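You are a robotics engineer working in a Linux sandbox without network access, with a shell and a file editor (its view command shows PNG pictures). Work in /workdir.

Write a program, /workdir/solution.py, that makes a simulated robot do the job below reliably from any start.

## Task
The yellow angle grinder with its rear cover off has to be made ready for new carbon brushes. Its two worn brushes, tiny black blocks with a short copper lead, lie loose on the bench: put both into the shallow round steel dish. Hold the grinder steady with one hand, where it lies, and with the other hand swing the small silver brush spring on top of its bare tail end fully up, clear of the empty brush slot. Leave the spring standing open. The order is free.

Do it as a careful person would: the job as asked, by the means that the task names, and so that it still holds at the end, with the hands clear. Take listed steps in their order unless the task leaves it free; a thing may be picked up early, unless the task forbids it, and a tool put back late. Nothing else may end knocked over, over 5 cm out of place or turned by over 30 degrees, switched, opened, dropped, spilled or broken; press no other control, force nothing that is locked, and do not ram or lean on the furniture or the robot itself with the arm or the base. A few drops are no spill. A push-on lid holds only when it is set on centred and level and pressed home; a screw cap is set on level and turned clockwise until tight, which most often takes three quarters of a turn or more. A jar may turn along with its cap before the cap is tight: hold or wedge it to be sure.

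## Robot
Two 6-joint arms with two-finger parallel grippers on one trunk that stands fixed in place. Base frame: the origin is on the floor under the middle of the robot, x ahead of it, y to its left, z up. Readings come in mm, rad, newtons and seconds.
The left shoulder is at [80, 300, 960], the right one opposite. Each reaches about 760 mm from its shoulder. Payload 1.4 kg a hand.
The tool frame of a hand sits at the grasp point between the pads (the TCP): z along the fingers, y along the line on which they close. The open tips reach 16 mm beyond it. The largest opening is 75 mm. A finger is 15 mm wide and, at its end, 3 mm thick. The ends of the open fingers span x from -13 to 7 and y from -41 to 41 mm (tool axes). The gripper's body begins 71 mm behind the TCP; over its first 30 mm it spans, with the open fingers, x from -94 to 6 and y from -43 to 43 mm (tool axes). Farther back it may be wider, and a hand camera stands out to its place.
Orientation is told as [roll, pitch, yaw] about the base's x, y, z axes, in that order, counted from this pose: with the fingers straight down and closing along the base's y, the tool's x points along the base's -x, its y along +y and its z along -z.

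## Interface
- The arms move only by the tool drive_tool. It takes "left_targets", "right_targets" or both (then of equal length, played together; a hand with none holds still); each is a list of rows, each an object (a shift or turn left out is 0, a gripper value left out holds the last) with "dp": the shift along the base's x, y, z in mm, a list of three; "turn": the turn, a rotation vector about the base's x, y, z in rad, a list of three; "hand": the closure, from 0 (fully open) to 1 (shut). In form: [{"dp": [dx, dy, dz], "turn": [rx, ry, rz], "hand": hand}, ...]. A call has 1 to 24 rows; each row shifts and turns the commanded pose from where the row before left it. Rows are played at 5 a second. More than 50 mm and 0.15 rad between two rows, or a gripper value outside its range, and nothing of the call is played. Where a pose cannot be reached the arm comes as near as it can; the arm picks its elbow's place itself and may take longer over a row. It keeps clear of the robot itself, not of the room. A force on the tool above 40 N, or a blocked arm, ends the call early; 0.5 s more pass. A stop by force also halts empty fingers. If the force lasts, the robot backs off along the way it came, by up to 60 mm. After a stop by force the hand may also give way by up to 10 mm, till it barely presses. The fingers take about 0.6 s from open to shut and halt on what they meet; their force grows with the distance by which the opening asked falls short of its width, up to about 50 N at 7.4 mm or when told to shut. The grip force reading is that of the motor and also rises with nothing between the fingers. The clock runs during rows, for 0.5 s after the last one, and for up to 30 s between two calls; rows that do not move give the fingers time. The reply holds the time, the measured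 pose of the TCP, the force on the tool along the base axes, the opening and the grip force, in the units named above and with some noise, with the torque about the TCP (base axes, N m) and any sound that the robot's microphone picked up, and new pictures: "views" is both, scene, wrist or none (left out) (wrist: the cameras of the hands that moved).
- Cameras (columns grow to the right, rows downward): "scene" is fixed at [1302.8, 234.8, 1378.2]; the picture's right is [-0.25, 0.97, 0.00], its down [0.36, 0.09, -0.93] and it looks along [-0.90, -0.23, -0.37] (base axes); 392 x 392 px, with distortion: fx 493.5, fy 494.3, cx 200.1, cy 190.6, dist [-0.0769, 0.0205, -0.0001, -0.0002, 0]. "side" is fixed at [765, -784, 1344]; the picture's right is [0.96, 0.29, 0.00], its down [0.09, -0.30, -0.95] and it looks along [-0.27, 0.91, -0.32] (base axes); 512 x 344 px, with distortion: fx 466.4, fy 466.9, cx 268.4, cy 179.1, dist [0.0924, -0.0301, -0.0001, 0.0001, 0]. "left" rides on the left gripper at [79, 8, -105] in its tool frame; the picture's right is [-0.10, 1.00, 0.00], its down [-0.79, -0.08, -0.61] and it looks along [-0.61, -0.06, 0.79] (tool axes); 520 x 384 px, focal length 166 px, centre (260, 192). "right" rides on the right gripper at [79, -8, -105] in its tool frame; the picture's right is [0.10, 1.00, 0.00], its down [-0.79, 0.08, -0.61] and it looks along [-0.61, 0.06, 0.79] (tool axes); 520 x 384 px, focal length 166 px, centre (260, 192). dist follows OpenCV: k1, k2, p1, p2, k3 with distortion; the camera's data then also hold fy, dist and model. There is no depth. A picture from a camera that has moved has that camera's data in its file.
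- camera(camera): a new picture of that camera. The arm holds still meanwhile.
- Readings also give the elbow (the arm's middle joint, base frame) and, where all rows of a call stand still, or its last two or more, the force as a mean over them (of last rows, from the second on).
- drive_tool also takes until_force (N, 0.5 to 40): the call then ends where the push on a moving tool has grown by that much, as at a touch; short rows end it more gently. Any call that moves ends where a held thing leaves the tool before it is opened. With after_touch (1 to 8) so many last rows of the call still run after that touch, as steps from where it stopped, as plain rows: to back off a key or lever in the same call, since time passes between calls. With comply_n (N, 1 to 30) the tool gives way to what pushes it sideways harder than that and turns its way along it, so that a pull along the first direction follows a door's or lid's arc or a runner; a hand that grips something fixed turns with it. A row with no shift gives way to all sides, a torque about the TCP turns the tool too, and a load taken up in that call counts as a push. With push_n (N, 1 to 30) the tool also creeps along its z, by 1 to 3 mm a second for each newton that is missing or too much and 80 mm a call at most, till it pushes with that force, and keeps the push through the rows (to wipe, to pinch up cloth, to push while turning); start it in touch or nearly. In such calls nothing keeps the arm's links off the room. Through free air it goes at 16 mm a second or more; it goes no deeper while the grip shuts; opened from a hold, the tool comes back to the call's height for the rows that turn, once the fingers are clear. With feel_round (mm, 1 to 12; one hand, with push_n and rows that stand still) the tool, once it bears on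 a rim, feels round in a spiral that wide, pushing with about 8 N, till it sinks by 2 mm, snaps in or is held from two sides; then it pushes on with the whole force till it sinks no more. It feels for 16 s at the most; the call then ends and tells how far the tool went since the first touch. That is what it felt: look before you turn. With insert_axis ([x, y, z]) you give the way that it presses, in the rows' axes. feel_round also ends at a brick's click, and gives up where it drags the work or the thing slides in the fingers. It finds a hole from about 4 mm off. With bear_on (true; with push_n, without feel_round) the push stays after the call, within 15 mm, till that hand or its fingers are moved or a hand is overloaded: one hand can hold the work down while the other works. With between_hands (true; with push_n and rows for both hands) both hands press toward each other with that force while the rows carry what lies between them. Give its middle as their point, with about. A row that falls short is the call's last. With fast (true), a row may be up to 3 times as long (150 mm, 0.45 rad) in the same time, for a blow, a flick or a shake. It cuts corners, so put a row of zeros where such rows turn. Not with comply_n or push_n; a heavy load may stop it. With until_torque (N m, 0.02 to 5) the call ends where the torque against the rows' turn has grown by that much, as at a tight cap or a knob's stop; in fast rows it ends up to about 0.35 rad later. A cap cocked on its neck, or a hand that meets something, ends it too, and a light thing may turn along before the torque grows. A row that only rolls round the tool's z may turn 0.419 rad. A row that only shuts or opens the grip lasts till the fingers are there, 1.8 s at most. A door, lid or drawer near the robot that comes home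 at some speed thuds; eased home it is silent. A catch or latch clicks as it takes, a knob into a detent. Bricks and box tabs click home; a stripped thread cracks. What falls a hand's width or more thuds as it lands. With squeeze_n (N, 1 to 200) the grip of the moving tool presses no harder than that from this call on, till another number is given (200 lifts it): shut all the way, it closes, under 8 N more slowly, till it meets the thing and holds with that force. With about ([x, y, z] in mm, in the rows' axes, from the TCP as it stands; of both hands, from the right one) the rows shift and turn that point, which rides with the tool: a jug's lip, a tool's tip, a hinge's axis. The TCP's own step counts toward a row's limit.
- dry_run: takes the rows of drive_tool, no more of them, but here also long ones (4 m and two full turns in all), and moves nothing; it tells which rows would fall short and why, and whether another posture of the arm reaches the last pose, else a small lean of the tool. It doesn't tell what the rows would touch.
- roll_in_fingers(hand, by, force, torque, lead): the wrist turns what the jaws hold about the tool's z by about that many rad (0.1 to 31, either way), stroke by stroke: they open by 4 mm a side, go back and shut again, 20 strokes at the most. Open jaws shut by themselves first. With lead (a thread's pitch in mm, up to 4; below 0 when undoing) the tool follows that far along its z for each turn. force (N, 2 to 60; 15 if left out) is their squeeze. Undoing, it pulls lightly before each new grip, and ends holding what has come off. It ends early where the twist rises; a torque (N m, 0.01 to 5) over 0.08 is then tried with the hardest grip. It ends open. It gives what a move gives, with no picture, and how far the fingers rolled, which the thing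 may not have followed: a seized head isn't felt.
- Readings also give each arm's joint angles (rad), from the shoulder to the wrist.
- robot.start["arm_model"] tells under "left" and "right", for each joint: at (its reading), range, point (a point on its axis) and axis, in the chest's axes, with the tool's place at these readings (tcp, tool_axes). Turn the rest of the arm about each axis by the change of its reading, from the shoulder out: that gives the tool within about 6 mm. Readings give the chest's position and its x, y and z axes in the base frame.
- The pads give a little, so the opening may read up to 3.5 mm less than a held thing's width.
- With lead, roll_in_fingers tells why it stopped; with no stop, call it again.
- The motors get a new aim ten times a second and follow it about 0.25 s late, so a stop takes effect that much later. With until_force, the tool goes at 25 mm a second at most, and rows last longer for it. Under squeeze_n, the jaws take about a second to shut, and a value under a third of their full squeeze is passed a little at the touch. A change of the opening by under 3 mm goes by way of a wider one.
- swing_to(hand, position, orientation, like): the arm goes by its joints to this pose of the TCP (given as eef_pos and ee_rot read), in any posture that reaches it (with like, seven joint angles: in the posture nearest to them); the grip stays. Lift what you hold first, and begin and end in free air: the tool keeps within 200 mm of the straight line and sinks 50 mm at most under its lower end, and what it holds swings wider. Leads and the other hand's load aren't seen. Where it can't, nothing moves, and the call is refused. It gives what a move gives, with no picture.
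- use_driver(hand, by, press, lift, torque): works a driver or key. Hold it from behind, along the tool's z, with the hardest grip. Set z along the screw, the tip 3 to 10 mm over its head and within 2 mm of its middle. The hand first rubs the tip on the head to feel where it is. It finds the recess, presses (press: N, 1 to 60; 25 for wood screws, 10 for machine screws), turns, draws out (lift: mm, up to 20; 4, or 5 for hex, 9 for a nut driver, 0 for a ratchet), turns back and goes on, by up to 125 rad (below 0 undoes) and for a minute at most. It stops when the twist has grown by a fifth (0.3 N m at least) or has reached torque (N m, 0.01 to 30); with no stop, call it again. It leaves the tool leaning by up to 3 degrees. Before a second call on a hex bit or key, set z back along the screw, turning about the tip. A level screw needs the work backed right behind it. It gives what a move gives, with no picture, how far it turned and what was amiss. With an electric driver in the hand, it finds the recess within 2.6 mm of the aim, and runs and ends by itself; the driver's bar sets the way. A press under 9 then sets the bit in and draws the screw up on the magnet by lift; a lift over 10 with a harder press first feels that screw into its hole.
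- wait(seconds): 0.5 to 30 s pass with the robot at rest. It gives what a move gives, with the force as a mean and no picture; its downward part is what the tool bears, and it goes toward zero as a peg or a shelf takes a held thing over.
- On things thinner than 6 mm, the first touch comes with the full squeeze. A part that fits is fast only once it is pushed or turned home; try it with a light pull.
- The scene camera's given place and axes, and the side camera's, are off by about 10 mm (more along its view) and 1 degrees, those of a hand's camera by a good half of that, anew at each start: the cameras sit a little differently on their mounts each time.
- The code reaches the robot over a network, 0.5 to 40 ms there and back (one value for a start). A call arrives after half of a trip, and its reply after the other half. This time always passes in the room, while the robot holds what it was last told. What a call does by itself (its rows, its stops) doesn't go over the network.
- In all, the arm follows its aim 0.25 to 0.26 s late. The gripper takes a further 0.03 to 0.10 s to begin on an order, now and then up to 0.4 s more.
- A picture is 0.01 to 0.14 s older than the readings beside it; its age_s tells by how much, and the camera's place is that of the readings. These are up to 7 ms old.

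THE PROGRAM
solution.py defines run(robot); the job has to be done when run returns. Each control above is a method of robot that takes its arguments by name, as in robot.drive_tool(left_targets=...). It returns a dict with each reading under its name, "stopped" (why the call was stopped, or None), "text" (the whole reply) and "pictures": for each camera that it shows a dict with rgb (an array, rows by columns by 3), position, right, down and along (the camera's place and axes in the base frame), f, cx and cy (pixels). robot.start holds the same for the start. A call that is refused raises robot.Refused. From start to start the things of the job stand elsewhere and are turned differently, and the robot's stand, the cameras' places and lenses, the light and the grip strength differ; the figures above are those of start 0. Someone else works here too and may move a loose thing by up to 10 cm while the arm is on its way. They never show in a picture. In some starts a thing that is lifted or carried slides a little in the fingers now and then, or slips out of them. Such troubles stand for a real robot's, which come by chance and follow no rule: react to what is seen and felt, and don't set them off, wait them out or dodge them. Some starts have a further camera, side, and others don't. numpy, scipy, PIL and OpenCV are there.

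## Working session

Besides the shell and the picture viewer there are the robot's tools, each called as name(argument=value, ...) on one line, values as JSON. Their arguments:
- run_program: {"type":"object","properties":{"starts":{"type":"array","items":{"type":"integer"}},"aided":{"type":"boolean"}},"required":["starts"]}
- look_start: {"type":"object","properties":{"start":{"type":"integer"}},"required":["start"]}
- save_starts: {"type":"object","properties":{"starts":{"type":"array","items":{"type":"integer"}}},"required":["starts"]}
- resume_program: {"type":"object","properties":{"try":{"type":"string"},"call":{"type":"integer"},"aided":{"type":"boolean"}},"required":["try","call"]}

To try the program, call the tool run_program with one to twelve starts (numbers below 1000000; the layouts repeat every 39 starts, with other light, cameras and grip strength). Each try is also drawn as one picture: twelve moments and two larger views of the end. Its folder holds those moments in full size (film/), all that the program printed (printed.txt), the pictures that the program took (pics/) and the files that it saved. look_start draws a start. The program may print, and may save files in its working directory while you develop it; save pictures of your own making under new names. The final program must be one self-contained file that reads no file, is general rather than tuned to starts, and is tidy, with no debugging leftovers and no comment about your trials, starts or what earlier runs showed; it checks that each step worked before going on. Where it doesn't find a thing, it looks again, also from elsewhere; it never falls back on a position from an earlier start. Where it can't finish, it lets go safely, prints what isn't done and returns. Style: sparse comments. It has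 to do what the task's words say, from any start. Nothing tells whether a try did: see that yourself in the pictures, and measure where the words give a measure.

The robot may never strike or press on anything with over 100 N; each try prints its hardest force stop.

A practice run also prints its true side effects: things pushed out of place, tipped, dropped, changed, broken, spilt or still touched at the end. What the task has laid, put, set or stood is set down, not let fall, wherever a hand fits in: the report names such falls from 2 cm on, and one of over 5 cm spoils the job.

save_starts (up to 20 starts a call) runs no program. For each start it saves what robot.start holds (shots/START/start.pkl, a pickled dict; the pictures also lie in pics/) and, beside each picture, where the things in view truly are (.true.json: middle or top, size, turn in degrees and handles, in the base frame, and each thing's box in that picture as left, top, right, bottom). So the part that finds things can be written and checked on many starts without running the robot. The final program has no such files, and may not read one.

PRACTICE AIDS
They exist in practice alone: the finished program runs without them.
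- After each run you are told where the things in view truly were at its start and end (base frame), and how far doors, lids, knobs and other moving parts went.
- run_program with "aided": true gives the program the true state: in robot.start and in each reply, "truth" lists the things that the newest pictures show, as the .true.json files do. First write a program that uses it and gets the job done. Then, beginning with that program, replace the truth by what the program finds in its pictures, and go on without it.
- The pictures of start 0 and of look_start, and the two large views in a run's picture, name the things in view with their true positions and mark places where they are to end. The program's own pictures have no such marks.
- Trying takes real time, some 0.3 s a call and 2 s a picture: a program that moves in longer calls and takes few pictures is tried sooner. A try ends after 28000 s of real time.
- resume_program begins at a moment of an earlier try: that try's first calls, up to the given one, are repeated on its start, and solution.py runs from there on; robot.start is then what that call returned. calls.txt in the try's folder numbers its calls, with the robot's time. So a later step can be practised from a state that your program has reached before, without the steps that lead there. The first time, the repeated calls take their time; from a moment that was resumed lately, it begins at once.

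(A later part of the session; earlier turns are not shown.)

run_program(starts=[362,519,364,366,367,368,369])

```text
start 362: the program ran to its end; ended at 512 s after 360 calls; force stops 0; side effects: none; picture: runs/086_start362/film.png
truly, at the start (base frame, mm): worn carbon brush middle [665.0, -93.0, 927.0], turned 14.0 degrees; steel parts dish middle [665.0, 30.0, 941.0], turned -90.0 degrees; used carbon brush middle [650.0, -126.0, 927.0], turned -90.0 degrees; angle grinder middle [531.0, 132.0, 959.0], turned 0.0 degrees; guard clamp lever middle [509.0, 271.0, 955.0], turned to -0.0 degrees (shut 0.0, open 70.0); solder spool middle [509.0, 392.0, 938.0], turned -90.0 degrees; rear cover middle [530.0, -291.0, 950.0], turned 1.0 degrees; worn grinding disc middle [530.0, 248.0, 938.0], turned -90.0 degrees; disc guard middle [540.0, 219.0, 940.0], turned to -0.0 degrees (shut -40.0, open 40.0); spindle lock button middle [520.0, 207.0, 1002.0], slid to -0.0 (shut 0.0, open 4.0); cover screw middle [519.0, -458.0, 923.0], turned -140.0 degrees; cross-head screwdriver middle [519.0, -113.0, 928.0], turned -66.0 degrees; grinder switch middle [565.0, 121.0, 963.0], slid to -0.0 (shut 0.0, open 12.0); grinder cord middle [629.0, -381.0, 929.0]; tape measure middle [635.0, 381.0, 937.0], turned -87.0 degrees; side handle middle [464.0, 610.0, 941.0], turned 172.0 degrees
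truly, at the end (base frame, mm): worn carbon brush middle [677.0, 2.0, 939.0], turned 42.0 degrees; steel parts dish middle [665.0, 30.0, 941.0], turned -90.0 degrees; used carbon brush middle [674.0, 39.0, 941.0], turned -143.0 degrees; angle grinder middle [531.0, 132.0, 959.0], turned 1.0 degrees; spindle lock button middle [520.0, 207.0, 1002.0], slid to -0.0 (shut 0.0, open 4.0); guard clamp lever middle [508.0, 271.0, 955.0], turned to -0.0 degrees (shut 0.0, open 70.0); rear cover middle [530.0, -290.0, 950.0], turned 3.0 degrees; worn grinding disc middle [529.0, 248.0, 938.0], turned -89.0 degrees; solder spool middle [509.0, 392.0, 938.0], turned -90.0 degrees; disc guard middle [540.0, 219.0, 940.0], turned to 0.0 degrees (shut -40.0, open 40.0); cross-head screwdriver middle [519.0, -112.0, 928.0], turned -67.0 degrees; tape lock slider middle [599.0, 384.0, 937.0], slid to 0.0 (shut 0.0, open 6.0); tape hook middle [603.0, 398.0, 937.0], slid to -0.0 (shut 0.0, open 48.0); grinder switch middle [566.0, 121.0, 963.0], slid to -0.0 (shut 0.0, open 12.0); tape measure middle [635.0, 381.0, 937.0], turned -87.0 degrees; grinder cord middle [630.0, -380.0, 929.0]
truly, parts that move: guard clamp lever turns from 0 (shut) to 70 (open) degrees: -0 at the start, -0 to -0 on the way, -0 at the end; disc guard turns from -40 (shut) to 40 (open) degrees: -0 at the start, -0 to -0 on the way, 0 at the end; spindle lock button slides from 0 (shut) to 4 (open) mm: -0 at the start, -0 to -0 on the way, -0 at the end; grinder switch slides from 0 (shut) to 12 (open) mm: -0 at the start, -0 to -0 on the way, -0 at the end; tape lock slider slides from 0 (shut) to 6 (open) mm: 0 at the start, 0 to 0 on the way, 0 at the end; tape hook slides from 0 (shut) to 48 (open) mm: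 -0 at the start, -0 to -0 on the way, -0 at the end; brush box flap turns from 0 (shut) to 130 (open) degrees: -0 at the start, -0 to -0 on the way, -0 at the end; spare switch rocker turns from -10 (shut) to 10 (open) degrees: -10 at the start, -10 to -10 on the way, -10 at the end
drags 0 leads 2 pinches 2 shut 4.0 4.3 releases 2 hold 55.3 pushes 38 13 watch 5 66 79 80

start 519: the program ran to its end; ended at 406 s after 302 calls; force stops 0; side effects: none; picture: runs/086_start519/film.png
truly, at the start (base frame, mm): worn carbon brush middle [530.0, -139.0, 929.0], turned 105.0 degrees; steel parts dish middle [541.0, 90.0, 941.0], turned 97.0 degrees; used carbon brush middle [500.0, -76.0, 927.0], turned -90.0 degrees; angle grinder middle [381.0, 182.0, 959.0], turned 0.0 degrees; spindle lock button middle [370.0, 257.0, 1002.0], slid to -0.0 (shut 0.0, open 4.0); guard clamp lever middle [359.0, 321.0, 955.0], turned to -0.0 degrees (shut 0.0, open 70.0); worn grinding disc middle [380.0, 298.0, 938.0], turned -90.0 degrees; disc guard middle [390.0, 269.0, 940.0], turned to -0.0 degrees (shut -40.0, open 40.0); grinder switch middle [415.0, 171.0, 963.0], slid to -0.0 (shut 0.0, open 12.0); solder spool middle [359.0, 442.0, 938.0], turned -90.0 degrees; tape lock slider middle [449.0, 434.0, 937.0], slid to 0.0 (shut 0.0, open 6.0); tape hook middle [453.0, 448.0, 937.0], slid to -0.0 (shut 0.0, open 48.0); tape measure middle [485.0, 431.0, 937.0], turned -87.0 degrees; blue lead middle [540.0, 316.0, 921.0], turned -76.0 degrees; spare switch middle [545.0, 390.0, 927.0], turned -80.0 degrees; rear cover middle [380.0, -241.0, 950.0], turned 1.0 degrees
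truly, at the end (base frame, mm): worn carbon brush middle [577.0, 80.0, 939.0], turned 76.0 degrees; steel parts dish middle [541.0, 90.0, 941.0], turned 97.0 degrees; used carbon brush middle [543.0, 100.0, 941.0], turned -99.0 degrees; angle grinder middle [381.0, 182.0, 959.0], turned 1.0 degrees; spindle lock button middle [370.0, 257.0, 1002.0], slid to -0.0 (shut 0.0, open 4.0); guard clamp lever middle [358.0, 321.0, 955.0], turned to -0.0 degrees (shut 0.0, open 70.0); disc guard middle [390.0, 269.0, 940.0], turned to 0.0 degrees (shut -40.0, open 40.0); worn grinding disc middle [379.0, 298.0, 938.0], turned -89.0 degrees; rear cover middle [380.0, -240.0, 950.0], turned 2.0 degrees; grinder switch middle [416.0, 171.0, 963.0], slid to -0.0 (shut 0.0, open 12.0); grinder cord middle [479.0, -330.0, 928.0]; blue lead middle [540.0, 316.0, 921.0], turned -76.0 degrees; tape lock slider middle [449.0, 434.0, 937.0], slid to 0.0 (shut 0.0, open 6.0); spare switch rocker middle [534.0, 388.0, 927.0], turned to -10.0 degrees (shut -10.0, open 10.0); tape measure middle [485.0, 431.0, 937.0], turned -87.0 degrees; spare switch middle [545.0, 390.0, 927.0], turned -80.0 degrees
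truly, parts that move: spindle lock button slides from 0 (shut) to 4 (open) mm: -0 at the start, -0 to -0 on the way, -0 at the end; guard clamp lever turns from 0 (shut) to 70 (open) degrees: -0 at the start, -0 to -0 on the way, -0 at the end; disc guard turns from -40 (shut) to 40 (open) degrees: -0 at the start, -0 to -0 on the way, 0 at the end; grinder switch slides from 0 (shut) to 12 (open) mm: -0 at the start, -0 to -0 on the way, -0 at the end; tape lock slider slides from 0 (shut) to 6 (open) mm: 0 at the start, 0 to 0 on the way, 0 at the end; tape hook slides from 0 (shut) to 48 (open) mm: -0 at the start, -0 to -0 on the way, -0 at the end; brush box flap turns from 0 (shut) to 130 (open) degrees: -0 at the start, -0 to -0 on the way, -0 at the end; upper brush spring turns from 0 (shut) to 80 (open) degrees: 0 at the start, 0 to 80 on the way, 80 at the end
drags 0 leads 2 pinches 2 shut 5.2 4.2 releases 2 hold 54.5 pushes 37 watch 3 78 82

start 364: the program ran to its end; ended at 402 s after 277 calls; force stops 0; side effects: none; picture: runs/086_start364/film.png
truly, at the start (base frame, mm): worn carbon brush middle [709.0, -41.0, 927.0], turned 149.0 degrees; steel parts dish middle [715.0, 80.0, 941.0], turned -90.0 degrees; used carbon brush middle [700.0, -76.0, 927.0], turned -90.0 degrees; angle grinder middle [581.0, 182.0, 959.0], turned 0.0 degrees; worn grinding disc middle [580.0, 298.0, 938.0], turned -90.0 degrees; disc guard middle [590.0, 269.0, 940.0], turned to -0.0 degrees (shut -40.0, open 40.0); rear cover middle [580.0, -241.0, 950.0], turned 1.0 degrees; spindle lock button middle [570.0, 257.0, 1002.0], slid to -0.0 (shut 0.0, open 4.0); solder spool middle [559.0, 442.0, 938.0], turned -90.0 degrees; grinder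 switch middle [615.0, 171.0, 963.0], slid to -0.0 (shut 0.0, open 12.0); cross-head screwdriver middle [569.0, -63.0, 928.0], turned -66.0 degrees; grinder cord middle [679.0, -331.0, 929.0]; tape lock slider middle [649.0, 434.0, 937.0], slid to 0.0 (shut 0.0, open 6.0); tape hook middle [653.0, 448.0, 937.0], slid to -0.0 (shut 0.0, open 48.0); tape measure middle [685.0, 431.0, 937.0], turned -87.0 degrees; blue lead middle [740.0, 316.0, 921.0], turned -76.0 degrees
truly, at the end (base frame, mm): worn carbon brush middle [709.0, 38.0, 937.0], turned -31.0 degrees; steel parts dish middle [715.0, 80.0, 941.0], turned -90.0 degrees; used carbon brush middle [693.0, 100.0, 937.0], turned 155.0 degrees; angle grinder middle [582.0, 183.0, 959.0], turned 1.0 degrees; spindle lock button middle [569.0, 257.0, 1002.0], slid to -0.0 (shut 0.0, open 4.0); guard clamp lever middle [558.0, 321.0, 955.0], turned to -0.0 degrees (shut 0.0, open 70.0); worn grinding disc middle [579.0, 298.0, 938.0], turned -89.0 degrees; rear cover middle [580.0, -240.0, 950.0], turned 3.0 degrees; disc guard middle [589.0, 269.0, 940.0], turned to -0.0 degrees (shut -40.0, open 40.0); solder spool middle [559.0, 442.0, 938.0], turned -90.0 degrees; grinder switch middle [616.0, 171.0, 963.0], slid to -0.0 (shut 0.0, open 12.0); grinder cord middle [680.0, -330.0, 928.0]; cross-head screwdriver middle [569.0, -62.0, 928.0], turned -67.0 degrees; tape lock slider middle [649.0, 434.0, 937.0], slid to 0.0 (shut 0.0, open 6.0); tape hook middle [653.0, 448.0, 937.0], slid to -0.0 (shut 0.0, open 48.0); tape measure middle [685.0, 431.0, 937.0], turned -87.0 degrees
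truly, parts that move: disc guard turns from -40 (shut) to 40 (open) degrees: -0 at the start, -0 to -0 on the way, -0 at the end; spindle lock button slides from 0 (shut) to 4 (open) mm: -0 at the start, -0 to -0 on the way, -0 at the end; grinder switch slides from 0 (shut) to 12 (open) mm: -0 at the start, -0 to -0 on the way, -0 at the end; tape lock slider slides from 0 (shut) to 6 (open) mm: 0 at the start, 0 to 0 on the way, 0 at the end; tape hook slides from 0 (shut) to 48 (open) mm: -0 at the start, -0 to -0 on the way, -0 at the end; guard clamp lever turns from 0 (shut) to 70 (open) degrees: -0 at the start, -0 to -0 on the way, -0 at the end; brush box flap turns from 0 (shut) to 130 (open) degrees: -0 at the start, -0 to -0 on the way, -0 at the end; upper brush spring turns from 0 (shut) to 80 (open) degrees: 0 at the start, 0 to 80 on the way, 80 at the end
drags 0 leads 2 pinches 2 shut 3.7 3.2 releases 2 hold 57.6 pushes 23 watch 1 79 86

start 366: the program ran to its end; ended at 484 s after 336 calls; force stops 0; side effects: none; picture: runs/086_start366/film.png
truly, at the start (base frame, mm): worn carbon brush middle [709.0, -107.0, 927.0], turned 108.0 degrees; steel parts dish middle [681.0, 33.0, 941.0], turned -172.0 degrees; used carbon brush middle [650.0, -126.0, 927.0], turned -90.0 degrees; angle grinder middle [531.0, 132.0, 959.0], turned 0.0 degrees; solder spool middle [509.0, 392.0, 938.0], turned -90.0 degrees; rear cover middle [530.0, -291.0, 950.0], turned 1.0 degrees; worn grinding disc middle [530.0, 248.0, 938.0], turned -90.0 degrees; disc guard middle [540.0, 219.0, 940.0], turned to -0.0 degrees (shut -40.0, open 40.0); spindle lock button middle [520.0, 207.0, 1002.0], slid to -0.0 (shut 0.0, open 4.0); cover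 screw middle [519.0, -458.0, 923.0], turned -140.0 degrees; cross-head screwdriver middle [519.0, -113.0, 928.0], turned -66.0 degrees; tape lock slider middle [599.0, 384.0, 937.0], slid to 0.0 (shut 0.0, open 6.0); grinder switch middle [565.0, 121.0, 963.0], slid to -0.0 (shut 0.0, open 12.0); grinder cord middle [629.0, -381.0, 929.0]; tape measure middle [635.0, 381.0, 937.0], turned -87.0 degrees; side handle middle [464.0, 610.0, 941.0], turned 172.0 degrees
truly, at the end (base frame, mm): worn carbon brush middle [683.0, 59.0, 941.0], turned 129.0 degrees; steel parts dish middle [681.0, 34.0, 941.0], turned -171.0 degrees; used carbon brush middle [660.0, 21.0, 939.0], turned 168.0 degrees; angle grinder middle [531.0, 132.0, 959.0], turned 0.0 degrees; spindle lock button middle [520.0, 207.0, 1002.0], slid to -0.0 (shut 0.0, open 4.0); guard clamp lever middle [510.0, 271.0, 955.0], turned to -0.0 degrees (shut 0.0, open 70.0); rear cover middle [530.0, -290.0, 950.0], turned 2.0 degrees; worn grinding disc middle [530.0, 248.0, 938.0], turned -90.0 degrees; solder spool middle [509.0, 392.0, 938.0], turned -90.0 degrees; disc guard middle [540.0, 219.0, 940.0], turned to -0.0 degrees (shut -40.0, open 40.0); tape lock slider middle [599.0, 384.0, 937.0], slid to 0.0 (shut 0.0, open 6.0); cross-head screwdriver middle [519.0, -112.0, 928.0], turned -67.0 degrees; tape hook middle [603.0, 398.0, 937.0], slid to -0.0 (shut 0.0, open 48.0); grinder switch middle [565.0, 121.0, 963.0], slid to -0.0 (shut 0.0, open 12.0); tape measure middle [635.0, 381.0, 937.0], turned -87.0 degrees; grinder cord middle [629.0, -380.0, 928.0]
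truly, parts that move: disc guard turns from -40 (shut) to 40 (open) degrees: -0 at the start, -0 to -0 on the way, -0 at the end; spindle lock button slides from 0 (shut) to 4 (open) mm: -0 at the start, -0 to -0 on the way, -0 at the end; tape lock slider slides from 0 (shut) to 6 (open) mm: 0 at the start, 0 to 0 on the way, 0 at the end; grinder switch slides from 0 (shut) to 12 (open) mm: -0 at the start, -0 to -0 on the way, -0 at the end; guard clamp lever turns from 0 (shut) to 70 (open) degrees: -0 at the start, -0 to -0 on the way, -0 at the end; tape hook slides from 0 (shut) to 48 (open) mm: -0 at the start, -0 to -0 on the way, -0 at the end; brush box flap turns from 0 (shut) to 130 (open) degrees: -0 at the start, -0 to -0 on the way, -0 at the end; spare switch rocker turns from -10 (shut) to 10 (open) degrees: -10 at the start, -10 to -10 on the way, -10 at the end
drags 0 leads 2 pinches 2 shut 6.0 6.2 releases 2 hold 54.9 pushes 21 16 watch 8 9 78 81

start 367: the program ran to its end; ended at 449 s after 306 calls; force stops 0; side effects: none; picture: runs/086_start367/film.png
truly, at the start (base frame, mm): worn carbon brush middle [633.0, -162.0, 927.0], turned -135.0 degrees; steel parts dish middle [678.0, 50.0, 941.0], turned 178.0 degrees; used carbon brush middle [650.0, -126.0, 927.0], turned -90.0 degrees; angle grinder middle [531.0, 132.0, 959.0], turned 0.0 degrees; solder spool middle [509.0, 392.0, 938.0], turned -90.0 degrees; rear cover middle [530.0, -291.0, 950.0], turned 1.0 degrees; worn grinding disc middle [530.0, 248.0, 938.0], turned -90.0 degrees; disc guard middle [540.0, 219.0, 940.0], turned to -0.0 degrees (shut -40.0, open 40.0); spindle lock button middle [520.0, 207.0, 1002.0], slid to -0.0 (shut 0.0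, open 4.0); cross-head screwdriver middle [519.0, -113.0, 928.0], turned -66.0 degrees; tape lock slider middle [599.0, 384.0, 937.0], slid to 0.0 (shut 0.0, open 6.0); grinder switch middle [565.0, 121.0, 963.0], slid to -0.0 (shut 0.0, open 12.0); grinder cord middle [629.0, -381.0, 929.0]; tape measure middle [635.0, 381.0, 937.0], turned -87.0 degrees; side handle middle [464.0, 610.0, 941.0], turned 172.0 degrees; soldering gun middle [587.0, 607.0, 936.0], turned -103.0 degrees
truly, at the end (base frame, mm): worn carbon brush middle [685.0, 12.0, 937.0], turned -90.0 degrees; steel parts dish middle [678.0, 49.0, 941.0], turned 177.0 degrees; used carbon brush middle [698.0, 37.0, 937.0], turned 159.0 degrees; angle grinder middle [531.0, 132.0, 959.0], turned 0.0 degrees; spindle lock button middle [520.0, 207.0, 1002.0], slid to -0.0 (shut 0.0, open 4.0); guard clamp lever middle [509.0, 271.0, 955.0], turned to -0.0 degrees (shut 0.0, open 70.0); rear cover middle [530.0, -291.0, 950.0], turned 1.0 degrees; worn grinding disc middle [530.0, 248.0, 938.0], turned -90.0 degrees; solder spool middle [509.0, 392.0, 938.0], turned -90.0 degrees; disc guard middle [540.0, 218.0, 940.0], turned to -0.0 degrees (shut -40.0, open 40.0); tape lock slider middle [599.0, 384.0, 937.0], slid to 0.0 (shut 0.0, open 6.0); cross-head screwdriver middle [519.0, -113.0, 928.0], turned -66.0 degrees; tape hook middle [603.0, 398.0, 937.0], slid to -0.0 (shut 0.0, open 48.0); grinder switch middle [565.0, 121.0, 963.0], slid to 0.0 (shut 0.0, open 12.0); tape measure middle [635.0, 381.0, 937.0], turned -87.0 degrees; grinder cord middle [629.0, -381.0, 929.0]
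truly, parts that move: disc guard turns from -40 (shut) to 40 (open) degrees: -0 at the start, -0 to -0 on the way, -0 at the end; spindle lock button slides from 0 (shut) to 4 (open) mm: -0 at the start, -0 to -0 on the way, -0 at the end; tape lock slider slides from 0 (shut) to 6 (open) mm: 0 at the start, 0 to 0 on the way, 0 at the end; grinder switch slides from 0 (shut) to 12 (open) mm: -0 at the start, -0 to -0 on the way, 0 at the end; guard clamp lever turns from 0 (shut) to 70 (open) degrees: -0 at the start, -0 to -0 on the way, -0 at the end; tape hook slides from 0 (shut) to 48 (open) mm: -0 at the start, -0 to -0 on the way, -0 at the end; brush box flap turns from 0 (shut) to 130 (open) degrees: -0 at the start, -0 to -0 on the way, -0 at the end; spare switch rocker turns from -10 (shut) to 10 (open) degrees: -10 at the start, -10 to -10 on the way, -10 at the end
drags 0 leads 2 pinches 2 shut 6.7 7.3 releases 2 hold 55.9 pushes 28 watch 4 80 82

start 368: the program ran to its end; ended at 579 s after 413 calls; force stops 0; side effects: none; picture: runs/086_start368/film.png
truly, at the start (base frame, mm): worn carbon brush middle [609.0, -133.0, 927.0], turned 66.0 degrees; steel parts dish middle [665.0, 30.0, 941.0], turned -90.0 degrees; used carbon brush middle [650.0, -126.0, 927.0], turned -90.0 degrees; angle grinder middle [531.0, 132.0, 959.0], turned 0.0 degrees; guard clamp lever middle [509.0, 271.0, 955.0], turned to -0.0 degrees (shut 0.0, open 70.0); solder spool middle [509.0, 392.0, 938.0], turned -90.0 degrees; rear cover middle [530.0, -291.0, 950.0], turned 1.0 degrees; worn grinding disc middle [530.0, 248.0, 938.0], turned -90.0 degrees; disc guard middle [540.0, 219.0, 940.0], turned to -0.0 degrees (shut -40.0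, open 40.0); spindle lock button middle [520.0, 207.0, 1002.0], slid to -0.0 (shut 0.0, open 4.0); cover screw middle [519.0, -458.0, 923.0], turned -140.0 degrees; cross-head screwdriver middle [519.0, -113.0, 928.0], turned -66.0 degrees; tape lock slider middle [599.0, 384.0, 937.0], slid to 0.0 (shut 0.0, open 6.0); grinder switch middle [565.0, 121.0, 963.0], slid to -0.0 (shut 0.0, open 12.0); grinder cord middle [629.0, -381.0, 929.0]; tape measure middle [635.0, 381.0, 937.0], turned -87.0 degrees
truly, at the end (base frame, mm): worn carbon brush middle [678.0, -2.0, 939.0], turned 68.0 degrees; steel parts dish middle [665.0, 30.0, 941.0], turned -90.0 degrees; used carbon brush middle [684.0, 32.0, 937.0], turned -17.0 degrees; angle grinder middle [531.0, 132.0, 959.0], turned 1.0 degrees; spindle lock button middle [520.0, 207.0, 1002.0], slid to -0.0 (shut 0.0, open 4.0); guard clamp lever middle [508.0, 271.0, 955.0], turned to -0.0 degrees (shut 0.0, open 70.0); rear cover middle [530.0, -289.0, 950.0], turned 3.0 degrees; worn grinding disc middle [529.0, 248.0, 938.0], turned -89.0 degrees; solder spool middle [509.0, 392.0, 938.0], turned -90.0 degrees; disc guard middle [540.0, 219.0, 940.0], turned to 0.0 degrees (shut -40.0, open 40.0); cross-head screwdriver middle [519.0, -112.0, 928.0], turned -67.0 degrees; cover screw middle [519.0, -458.0, 923.0], turned -140.0 degrees; tape lock slider middle [599.0, 384.0, 937.0], slid to 0.0 (shut 0.0, open 6.0); tape hook middle [603.0, 398.0, 937.0], slid to -0.0 (shut 0.0, open 48.0); grinder switch middle [566.0, 121.0, 963.0], slid to -0.0 (shut 0.0, open 12.0); grinder cord middle [630.0, -380.0, 928.0]
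truly, parts that move: guard clamp lever turns from 0 (shut) to 70 (open) degrees: -0 at the start, -0 to -0 on the way, -0 at the end; disc guard turns from -40 (shut) to 40 (open) degrees: -0 at the start, -0 to -0 on the way, 0 at the end; spindle lock button slides from 0 (shut) to 4 (open) mm: -0 at the start, -0 to -0 on the way, -0 at the end; tape lock slider slides from 0 (shut) to 6 (open) mm: 0 at the start, 0 to 0 on the way, 0 at the end; grinder switch slides from 0 (shut) to 12 (open) mm: -0 at the start, -0 to -0 on the way, -0 at the end; tape hook slides from 0 (shut) to 48 (open) mm: -0 at the start, -0 to -0 on the way, -0 at the end; brush box flap turns from 0 (shut) to 130 (open) degrees: -0 at the start, -0 to -0 on the way, -0 at the end; spare switch rocker turns from -10 (shut) to 10 (open) degrees: -10 at the start, -10 to -10 on the way, -10 at the end
drags 0 leads 3 pinches 2 shut 4.0 4.0 releases 2 hold 56.4 54.8 pushes 34 23 watch 9 78 81 85 81

start 369: the program ran to its end; ended at 557 s after 370 calls; force stops 0; side effects: none; picture: runs/086_start369/film.png
truly, at the start (base frame, mm): worn carbon brush middle [606.0, -124.0, 927.0], turned -56.0 degrees; steel parts dish middle [678.0, 31.0, 941.0], turned 101.0 degrees; used carbon brush middle [650.0, -126.0, 927.0], turned -90.0 degrees; angle grinder middle [531.0, 132.0, 959.0], turned 0.0 degrees; guard clamp lever middle [509.0, 271.0, 955.0], turned to -0.0 degrees (shut 0.0, open 70.0); solder spool middle [509.0, 392.0, 938.0], turned -90.0 degrees; rear cover middle [530.0, -291.0, 950.0], turned 1.0 degrees; worn grinding disc middle [530.0, 248.0, 938.0], turned -90.0 degrees; disc guard middle [540.0, 219.0, 940.0], turned to -0.0 degrees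 (shut -40.0, open 40.0); spindle lock button middle [520.0, 207.0, 1002.0], slid to -0.0 (shut 0.0, open 4.0); cover screw middle [519.0, -458.0, 923.0], turned -140.0 degrees; cross-head screwdriver middle [519.0, -113.0, 928.0], turned -66.0 degrees; tape lock slider middle [599.0, 384.0, 937.0], slid to 0.0 (shut 0.0, open 6.0); tape hook middle [603.0, 398.0, 937.0], slid to -0.0 (shut 0.0, open 48.0); grinder switch middle [565.0, 121.0, 963.0], slid to -0.0 (shut 0.0, open 12.0); grinder cord middle [629.0, -381.0, 929.0]
truly, at the end (base frame, mm): worn carbon brush middle [663.0, 39.0, 939.0], turned 84.0 degrees; steel parts dish middle [678.0, 31.0, 941.0], turned 101.0 degrees; used carbon brush middle [699.0, 35.0, 941.0], turned -120.0 degrees; angle grinder middle [531.0, 132.0, 959.0], turned 1.0 degrees; spindle lock button middle [520.0, 207.0, 1002.0], slid to -0.0 (shut 0.0, open 4.0); guard clamp lever middle [509.0, 271.0, 955.0], turned to -0.0 degrees (shut 0.0, open 70.0); rear cover middle [530.0, -290.0, 950.0], turned 2.0 degrees; worn grinding disc middle [529.0, 247.0, 938.0], turned -89.0 degrees; solder spool middle [509.0, 392.0, 938.0], turned -90.0 degrees; disc guard middle [540.0, 219.0, 940.0], turned to 0.0 degrees (shut -40.0, open 40.0); cross-head screwdriver middle [519.0, -112.0, 928.0], turned -67.0 degrees; tape lock slider middle [599.0, 384.0, 937.0], slid to 0.0 (shut 0.0, open 6.0); tape hook middle [603.0, 398.0, 937.0], slid to -0.0 (shut 0.0, open 48.0); grinder switch middle [566.0, 121.0, 963.0], slid to -0.0 (shut 0.0, open 12.0); tape measure middle [635.0, 381.0, 937.0], turned -87.0 degrees; grinder cord middle [629.0, -380.0, 928.0]
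truly, parts that move: guard clamp lever turns from 0 (shut) to 70 (open) degrees: -0 at the start, -0 to -0 on the way, -0 at the end; disc guard turns from -40 (shut) to 40 (open) degrees: -0 at the start, -0 to -0 on the way, 0 at the end; spindle lock button slides from 0 (shut) to 4 (open) mm: -0 at the start, -0 to -0 on the way, -0 at the end; tape lock slider slides from 0 (shut) to 6 (open) mm: 0 at the start, 0 to 0 on the way, 0 at the end; tape hook slides from 0 (shut) to 48 (open) mm: -0 at the start, -0 to -0 on the way, -0 at the end; grinder switch slides from 0 (shut) to 12 (open) mm: -0 at the start, -0 to -0 on the way, -0 at the end; brush box flap turns from 0 (shut) to 130 (open) degrees: -0 at the start, -0 to -0 on the way, -0 at the end; spare switch rocker turns from -10 (shut) to 10 (open) degrees: -10 at the start, -10 to -10 on the way, -10 at the end
drags 0 leads 3 pinches 2 shut 5.4 4.4 releases 2 hold 55.1 pushes 30 14 watch 6 6 80 82
```

```bash
cd /workdir; python dev/verf.py 086; cat src/g_spring.py src/h_run.py
```

```text
086_start362 [(np.float64(0.76), 81), (np.float64(0.72), 81), (np.float64(0.65), 21)] drags 0 leads 2 pinches 2 shut 4.0 4.3 releases 2 hold 55.3 pushes 38 13 watch 5 66 79 80
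086_start364 [(np.float64(0.83), 78), (np.float64(0.66), 27), (np.float64(0.55), 20)] drags 0 leads 2 pinches 2 shut 3.7 3.2 releases 2 hold 57.6 pushes 23 watch 1 79 86
086_start366 [(np.float64(0.8), 76), (np.float64(0.8), 7), (np.float64(0.61), 64)] drags 0 leads 2 pinches 2 shut 6.0 6.2 releases 2 hold 54.9 pushes 21 16 watch 8 9 78 81
086_start367 [(np.float64(0.89), 22), (np.float64(0.77), 54), (np.float64(0.67), 36)] drags 0 leads 2 pinches 2 shut 6.7 7.3 releases 2 hold 55.9 pushes 28 watch 4 80 82
086_start368 [(np.float64(0.87), 23), (np.float64(0.71), 85), (np.float64(0.6), 31)] drags 0 leads 3 pinches 2 shut 4.0 4.0 releases 2 hold 56.4 54.8 pushes 34 23 watch 9 78 81 85 81
086_start369 [(np.float64(0.8), 36), (np.float64(0.78), 78), (np.float64(0.76), 78)] drags 0 leads 3 pinches 2 shut 5.4 4.4 releases 2 hold 55.1 pushes 30 14 watch 6 6 80 82
086_start519 [(np.float64(0.8), 5), (np.float64(0.66), 23), (np.float64(0.56), 9)] drags 0 leads 2 pinches 2 shut 5.2 4.2 releases 2 hold 54.5 pushes 37 watch 3 78 82
# ---------------------------------------------------------------- the spring

def plan_hold(rig, arm, grinder):
    """A pose of the open hand astride the gear head, with its camera toward the tail."""
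    along, about = grid(np.arange(0, 0.75, 0.05), np.arange(-0.6, 0.61, 0.03)).T
    tilt = Rotation.from_euler("YX", np.c_[about, -along]).as_matrix()
    rotation = grinder_axes(grinder[3]) @ tilt @ attitude(np.pi / 2, 0)
    position = np.broadcast_to(on_grinder(grinder, [HEAD_GRIP])[0], (len(along), 3))
    margin = np.minimum(arm.inverse(position, rotation)[1], arm.inverse(position - 45 * rotation[..., 2], rotation)[1])
    gaps = np.minimum(*rig.clearances(arm, position, rotation, MAX_OPENING))[:, FINGER_SPHERES:].min(1)
    cost = np.abs(about) + 0.3 * np.abs(along - 0.4) - 2 * np.minimum(margin, 0.1)
    cost[(margin < 0.02) | (gaps < 8)] = np.inf
    if np.isinf(cost.min()):
        raise Failure("the gear head is out of reach")
    return position[0], rotation[cost.argmin()]


def sight_grinder(rig, arm):
    """The grinder's pose as this arm sees its body; it is sought anew if it is not where it was."""
    room = rig.room
    for distances, extent in (((110, 260), 55), ((200, 380), 120)):
        views = rig.inspect(arm, on_grinder(room.grinder, [[-5, 80, 0]])[0], 3, distances, extent, steepness=0.9)
        if len(views) < 2:
            continue
        pose, fit = climb(lambda poses: body_score(views, poses, 2.5), room.grinder, [4, 4, 1, 0.04])
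        print("body", pose - room.grinder, "%.2f" % fit)  #dbg
        if fit > 0.35 and np.linalg.norm(pose - room.grinder) < 12:
            return pose
        pose, fit = find_grinder(views, Area(room.grinder - 280, room.grinder + 280, 5), room.bench)
        print("body anew", pose - room.grinder, "%.2f" % fit)  #dbg
        if fit > 0.35:
            room.grinder = pose
            return pose
    raise Failure("the grinder is not to be seen")


def hold_grinder(rig, arm):
    """Grip the gear head where it lies."""
    for attempt in range(4):
        rig.drive(arm, [], opening=MAX_OPENING, rest=3)
        grinder = sight_grinder(rig, arm)
        position, rotation = plan_hold(rig, arm, grinder)
        above = position - 50 * rotation[:, 2]
        if not rig.travel(arm, arm.inverse(above, rotation)[0]):
            continue
        rig.settle(arm, above, np.zeros(3), 1.5)
        view = rig.look(arm)
        pose, fit = climb(lambda poses: body_score([view], poses, 4), grinder, [5, 5, 0, 0])
        print("above %.2f" % fit, pose - grinder, end=" ")  #dbg
        if fit < 0.15 - 0.04 * attempt or np.linalg.norm(pose - grinder) > 7 + attempt:
            continue
        if rig.glide(arm, position, rotation) and rig.settle(arm, position, np.zeros(3), 2) < 8:
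            rig.drive(arm, [], opening=0, rest=7, squeeze_n=20)
            print("hold", arm.pose()[0] - position, arm.force, arm.opening, rig.reply[arm.name + "_finger_force"])  #dbg
            if holds_grinder(arm):
                return
        let_go(rig, arm)
    raise Failure("the gear head cannot be gripped")


def holds_grinder(arm):
    return 40 < arm.opening < MAX_OPENING - 4


def let_go(rig, arm):
    rig.drive(arm, [], opening=MAX_OPENING, rest=5)
    position, rotation = arm.pose()
    rig.glide(arm, position - 50 * rotation[:, 2], rotation)


def plan_push(rig, arm, grinder):
    """Tool axes that lay one fingertip's edge flat across the spring's way, and the middle of that edge."""
    bearing, lean, side = grid(np.arange(0.2, 0.7, 0.05), np.arange(0.1, 1.2, 0.05), [-1, 1]).T
    rotation = grinder_axes(grinder[3]) @ attitude(bearing, lean, side * np.pi / 2) @ turn([0, 0.09, 0])
    edge = np.outer(side, [0, -PUSH_OPENING / 2, 0]) + [0, 0, 14.8]
    cost = lean + 1.5 * bearing
    for point in on_grinder(grinder, [[-12, -10, 15], [12, -9, 0]]):
        position = point - np.einsum("nij,nj->ni", rotation, edge)
        q, margin = arm.inverse(position, rotation)
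        gaps = np.minimum(*rig.clearances(arm, position, rotation, PUSH_OPENING))[:, FINGER_SPHERES:].min(1)
        cost[(margin < 0.04) | (q[:, 2] < 0.7) | (gaps < 6)] = np.inf
    if np.isinf(cost.min()):
        raise Failure("the spring is out of reach")
    print("push %.2f %.2f" % (bearing[cost.argmin()], lean[cost.argmin()]), side[cost.argmin()], gaps[cost.argmin()].round(), end=" ")  #dbg
    return rotation[cost.argmin()], edge[cost.argmin()]


def push_spring(rig, arm, angle, height, beyond):
    """Sweep a fingertip over the brush holder at this height, against the spring's tab."""
    room = rig.room
    rotation, edge = plan_push(rig, arm, room.grinder)

    def at(*point):
        return on_grinder(room.grinder, [point])[0]

    def approach(*point, **options):
        rig.glide(arm, at(*point) - rotation @ edge, rotation, **options)

    if not rig.travel(arm, arm.inverse(at(-10, -24, 22) - rotation @ edge, rotation)[0], opening=PUSH_OPENING):
        return False
    view = rig.look(arm)
    pose, fit = climb(lambda poses: tail_score([view], poses, TAIL_PATCHES), room.grinder, [2, 2, 0, 0], 7, 200)
    print("sight", pose - room.grinder, "%.2f" % fit, end=" ")  #dbg
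    if fit < 0.55:
        return False
    room.grinder = pose

    level = height + FINGERTIP_THICKNESS * abs(rotation[2, 1])
    start, end = SPRING_LENGTH * np.cos(SPRING_SHUT + angle) - 4.5, PUSH_END + beyond
    approach(start, -10, 14)
    approach(start, -10, level + 1, step=4)
    rig.settle(arm, at(start, -10, level), edge)
    print("level %.1f" % level, end=" ")  #dbg
    farthest, stalled, riding = -np.inf, 0, 0
    for _ in range(60):
        x, y, z = (arm.locate(edge) - room.grinder[:3]) @ grinder_axes(room.grinder[3])
        TRACE('%.1f,%.1f,%.1f' % (x, y, z))  #dbg
        riding = riding + 1 if z > level + 1.2 else 0
        if x > end or max(stalled, riding) > 6:
            break
        ahead = 0 if abs(z - level) > 1.2 else min(2, end + 1 - x)
        farthest, stalled = (x, 0) if x > farthest + 0.4 else (farthest, stalled + (ahead > 0))
        if not rig.nudge(arm, at(x + ahead, np.interp(x, [0, 6], [-9.7, -8.5]), level) - arm.locate(edge), edge):
            break
    print("end %.1f,%.1f,%.1f after" % (x, y, z), _)  #dbg
    approach(x - 1, y, 30)
    return True


def watch_spring(rig, arm):
    """Place the grinder by close looks at its tail; return the spring's angle, or 0 if that is unclear."""
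    room = rig.room
    for doubt in (4, 6, 9):
        views = rig.inspect(arm, on_grinder(room.grinder, [[-4, -8, 0]])[0], 3, (60, 200), 25, bias=(0, -0.4, 0.3))
        if len(views) > 1:
            pose, fit = fit_tail(views, room.grinder, doubt)
            print("watch", pose - room.grinder, "%.2f" % fit, "%.0f %.2f" % tuple(np.array(spring_angle(views, pose)) * [57.3, 1]))  #dbg
            KEEP(views, pose, fit)  #dbg
            if fit > 0.7:
                room.grinder = pose
                angle, clarity = spring_angle(views, pose)
                return angle if clarity > 0.2 else 0
        room.grinder = sight_grinder(rig, arm)
    raise Failure("the brush holder is not to be seen")


def swing_spring(rig, arm, holder):
    """Push from high up first, since a finger too low would catch on the holder."""
    angle, height, beyond = 0, 0.8, 0.0
    for _ in range(8):
        if not holds_grinder(holder):
            return
        pushed = push_spring(rig, arm, angle if angle > 0.3 else 0, height, beyond)
        before, angle = angle, watch_spring(rig, arm)
        if pushed and angle > SPRING_OPEN:
            return
        if pushed and angle - before < 0.3:
            height = max(height - 1.2, -3)
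        elif pushed:
            height, beyond = height - 0.6, beyond + 1


def open_spring(rig):
    head = on_grinder(rig.room.grinder, [HEAD_GRIP])[0]
    arm = rig.take_arm(lambda a: a.reach(rig.room.grinder[:3]) - a.reach(head))
    holder = rig.other(arm)
    watch_spring(rig, arm)
    for _ in range(2):
        rig.park(arm)
        hold_grinder(rig, holder)
        MARK("held")  #dbg
        try:
            swing_spring(rig, arm, holder)
        finally:
            let_go(rig, holder)
        rig.park(holder)
        if watch_spring(rig, arm) > SPRING_OPEN:
            return
    raise Failure("it does not follow the finger")
# ------------------------------------------------------------------- the job

def withdraw(rig):
    for arm in rig.arms:
        rig.park(arm)


def run(robot):
    rig = Rig(robot)
    MARK("start", rig)  #dbg
    for step, undone in ((map_room, "the brushes and the spring are untouched"),
                         (stow_brushes, "the brushes are not both in the dish"),
                         (open_spring, "the spring does not stand fully open"),
                         (withdraw, "the hands are not both back at rest")):
        try:
            step(rig)
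        except (Failure, robot.Refused) as reason:
            print("Not done: %s (%s)." % (undone, reason))
            if rig.room is None:
                return
        MARK(step.__name__)  #dbg
```

View /workdir/dev/m1.png

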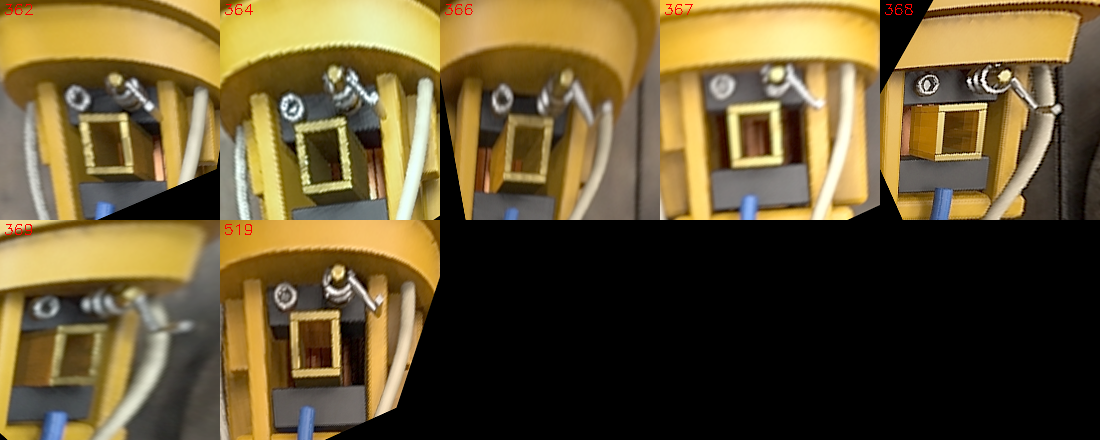

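```bash
cd /workdir; cat dev/hooks.py; cat dev/x_loop.py; ls runs/086_start369; cat runs/086_start369/dbg.txt | cut -c1-260
```

```text
# ---- development hooks
import pickle as _pk, copy as _copy
np.set_printoptions(precision=1, suppress=True, linewidth=200)
class _Rec:
    def __init__(s, robot):
        s.r = robot; s.start = robot.start; s.Refused = robot.Refused; s.log = [robot.start]; s.calls = [None]
    def __getattr__(s, n):
        f = getattr(s.r, n)
        def g(**kw):
            r = f(**kw); s.log.append(r); s.calls.append((n, kw))
            if r["stopped"] or "out of reach" in r["text"]: print("[call %d: %s]" % (len(s.log) - 1, r["stopped"] or "reach"), end=" ")
            return r
        return g
_D = {"keep": [], "trace": []}
def _plain(o):
    if isinstance(o, (Arm, View, Area, Survey, Room, Rig)):
        if id(o) not in _D["memo"]:
            d = _D["memo"][id(o)] = {"__class__": type(o).__name__}
            d.update({k: _plain(v) for k, v in o.__dict__.items() if k not in ("robot", "sift", "yellow", "contrast", "foreign", "light", "reply")})
        return _D["memo"][id(o)]
    if type(o) in (list, tuple): return type(o)(_plain(x) for x in o)
    return o
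def _dump(o, name):
    _D["memo"] = {}
    _pk.dump(_plain(o), open(name, "wb"))
def KEEP(*a): _D["keep"].append(a)
def SNAP(rig, arm):
    if "snaps" in _D: _D["snaps"].append(rig.look(arm))
def TRACE(t): _D["trace"].append("%d:%s" % (len(_D["rig"].robot.log) - 1, t))
def MARK(name, rig=None):
    if rig: _D["rig"] = rig; return
    print("<%s call %d>" % (name, len(_D["rig"].robot.log) - 1))
    if name.startswith("brush"):
        if _D.get("save"): _dump(_D["rig"], name + ".pkl")
    elif name in ("map_room", "held"): _dump(_D["rig"], name + ".pkl")
def _finish(rec):
    _dump([_D["rig"], _D["keep"], _D["trace"]], "end.pkl")
    _pk.dump(([{k: v for k, v in r.items() if k != "pictures"} for r in rec.log], rec.calls), open("log.pkl", "wb"))
_run = run
def run(robot):
    import contextlib, io, re
    rec = _Rec(robot); out = io.StringIO()
    try:
        with contextlib.redirect_stdout(out): _run(rec)
    finally:
        t = out.getvalue(); open("dbg.txt", "w").write(t)
        print("drags %d leads %d pinches %d shut %s releases %d hold %s pushes %s watch %s" % (t.count("dragged"), t.count("lead 0") + t.count("lead 1"), t.count("pinch cost"), " ".join(re.findall(r"shut (\S+)", t)), t.count("down ["),
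              " ".join(re.findall(r"hold \[.*?\] \[.*?\] (\S+)", t)), " ".join(re.findall(r"after (\d+)", t)), " ".join(re.findall(r"watch \[.*?\] \S+ (\S+)", t))), *[m[:70] for m in re.findall(r"\[call.*|Not done.*|body anew.*", t)], sep="\n")
        _finish(rec)
def _load(name, robot=None):
    memo = {}
    def back(o):
        if isinstance(o, dict) and "__class__" in o:
            if id(o) not in memo:
                x = memo[id(o)] = object.__new__(globals()[o["__class__"]])
                x.__dict__.update({k: back(v) for k, v in o.items() if k != "__class__"})
                if isinstance(x, Arm): x.calibration = np.r_[x.calibration, np.zeros(UNKNOWNS - len(x.calibration))]; x.way = np.zeros(6); x.gripping = getattr(x, "gripping", False)
                if isinstance(x, View) and not hasattr(x, 'errors'): x.errors = x.arm.errors(x.q)
                if isinstance(x, View): x.light = np.log(x.rgb.astype(np.float32).mean(2) + 10)
                if isinstance(x, Survey): x.sift = Survey(x.arms).sift
                if isinstance(x, Rig): x.robot = robot; _D["rig"] = x
            return memo[id(o)]
        if type(o) in (list, tuple): return type(o)(back(x) for x in o)
        return o
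    return back(_pk.load(open(name, "rb")))
def _resume(run, call, robot, name="stow_brushes"):
    rig = _load("/workdir/runs/%s/%s.pkl" % (run, name), robot)
    log, calls = _pk.load(open("/workdir/runs/%s/log.pkl" % run, "rb"))
    for arm in rig.arms:
        arm.read(log[0]); P, R = arm.forward(arm.q)[:2]
        for r, (n, kw) in zip(log[1:call + 1], calls[1:]):
            if n != "drive_tool": continue
            arm.read(r)
            for row in kw.get(arm.name + "_targets", []): P, R = P + row["dp"], turn(row.get("turn", [0, 0, 0])) @ R
            if arm.name + "_targets" in kw and (r["stopped"] or "out of reach" in r["text"]): P, R = arm.forward(arm.q)[:2]
        aim = arm.q.copy()
        for _ in range(8):
            p, r, pts, ax = arm.forward(aim)
            J = np.vstack([np.cross(ax, p - pts).T, ax.T * 300]); aim = aim + np.linalg.solve(J.T @ J + np.eye(6), J.T @ np.r_[P - p, 300 * turn_vector(R @ r.T)])
        arm.aim = arm.home if np.abs(aim - arm.home).max() < 1e-3 else aim
    return rig

def _run(robot):
    RUN = ("077_start365", 132)
    rig = _resume(*RUN, robot, "brush1"); arm = rig.right; room = rig.room
    brush = Brush(rig.survey.views[-3:], np.array([790., -50, 932]), room.bench); _D["snaps"] = []; c = brush.terminal - [20, 7, 0]
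    for k in range(5):
        cost, plan = plan_pinch(rig, arm, brush)
        if cost < 0.25 + 0.05 * k:
            print(pick_brush(rig, arm, brush, *plan) is not None); break
        drag_cost, drag = min((plan_drag(rig, arm, brush, opening) for opening in DRAG_OPENINGS), key=lambda p: p[0])
        if drag_cost > 2.5: break
        drag_brush(rig, arm, brush, *drag)
        place = brush.terminal + 0.4 * drag[-1]
        brush = Brush(rig.inspect(arm, np.r_[place[:2], room.bench], 3, (80, 260), 30), place, room.bench); print("\n>>", brush.terminal, np.degrees(brush.pose[3:]), arm.reach(brush.terminal))
    show(_D["snaps"], c, 45, 200)
def show(vs, c, half=35, n=260):
    ims = []
    for v in vs:
        z = unit(c - v.position); x = unit(np.cross(z, UP)); y = np.cross(z, x); t = np.linspace(-half, half, n)
        im = cv2.remap(v.rgb, v.project(c + t[None, :, None] * x + t[:, None, None] * y).astype(np.float32), None, cv2.INTER_CUBIC)[:, :, ::-1]
        ims.append((255 * (im / 255) ** .6).astype(np.uint8))
    cv2.imwrite("seq.png", np.vstack([np.hstack((ims + [ims[0] * 0] * 6)[k:k + 6]) for k in range(0, len(ims), 6)]))
def _finish(rec): print(open("dbg.txt").read())
calls.txt
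dbg.txt
end.pkl
film
film.png
held.pkl
log.pkl
map_room.pkl
pics
printed.txt
solution.py
map 917.8939314829295 [672.   28.  958.9] 0.6604178915572427 [534.5  65.3 971.5   0. ] 0.48873112900555243
<map_room call 60>

lead 0.44 [ 646. -135.  930.] False right 3 dish  0.28 [0.61 bulk 0.00 copper 0.27 block 1.00] gold 0.51 close 0.61 [-0.5 -1.1 -0.9] u [273.   0.   0.]
<brush0 call 75>
pinch cost 0.01 lean 0.82 tilt -0.32 open 16 bend 0.84 gap 15.8 [ 0.1 -0.3 -2.4] others 0
sight [-0.   0.1  0.3] 1.09 [-0.2  0.1  0.3] 1.07 [ 0.3 -0.  -0.4] [0.8 0.2 0.2] shut 5.4 lifted 5.4
release cost 0.09 lean 1.10 tilt -0.51 bend 0.73 gap 9.6 [12.   0.5 30. ]
dish [ 2. -2.  0.] 0.53 down [0.2 0.6 0.5] 5.4
dish [ 0. -2.  2.] 0.86 0.43 [ 18.  -2. -16.] 0.05 [-65. -10. -23.] 
lead 0.39 [694. 314. 927.] False left 3 dish  0.13 [0.58 bulk 0.62 copper 0.04 block 1.00] gold 0.54 close 0.00 [-2.7 -1.1 -0.9] u [253.   0. -90.]

lead 0.26 [ 605. -131.  932.] False right 3 dish  0.28 [0.51 bulk 0.00 copper 0.19 block 1.00] gold 0.41 close 0.51 [-1.4 -1.2 -1.8] w [304.   0.   0.]
<brush1 call 151>
pinch cost 0.00 lean 0.76 tilt 0.07 open 17 bend 0.91 gap 16.6 [-1.4  0.  -4.1] others 1
sight [-0.1 -0.1 -0.1] 1.11 [-0.1  0.1 -0.4] 1.24 [-0.9  0.2 -0.8] [ 0.3 -0.4  0.6] shut 4.4 lifted 4.4
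release cost 0.43 lean 1.00 tilt -0.38 bend 0.63 gap 8.7 [-15.1   8.7  30. ]
dish [-4. -2.  2.] 0.51 down [-0.   0.  -0.6] 4.4
dish [-2. -2.  0.] 0.82 0.42 [ 17.  -2. -17.] 0.38 [-15.  12. -24.] <stow_brushes call 205>
watch [-4.4 -5.8 -0.3  0. ] 0.88 6 0.36
body [ 1.7  4.  -0.3  0. ] 0.51
above 0.26 [-0.2 -3.1  0.   0. ] hold [-0.9 -0.5 -2.1] [-0.1  0.   1.4] 55.1 16.1
<held call 246>
push 0.20 0.45 1.0 59.0 sight [ 0.8 -0.2  0.   0. ] 0.85 level 2.1 end 7.3,-8.1,2.2 after 30
watch [-0.2 -0.6 -0.   0. ] 0.93 6 0.39
push 0.20 0.45 1.0 59.0 sight [-0.   0.4  0.   0. ] 0.86 level 0.9 end 7.4,-8.6,1.6 after 14
watch [-0.3 -0.1 -0.6  0. ] 0.93 80 0.43
watch [ 0.7  0.  -0.7  0. ] 0.89 82 0.39
<open_spring call 368>
<withdraw call 370>
```

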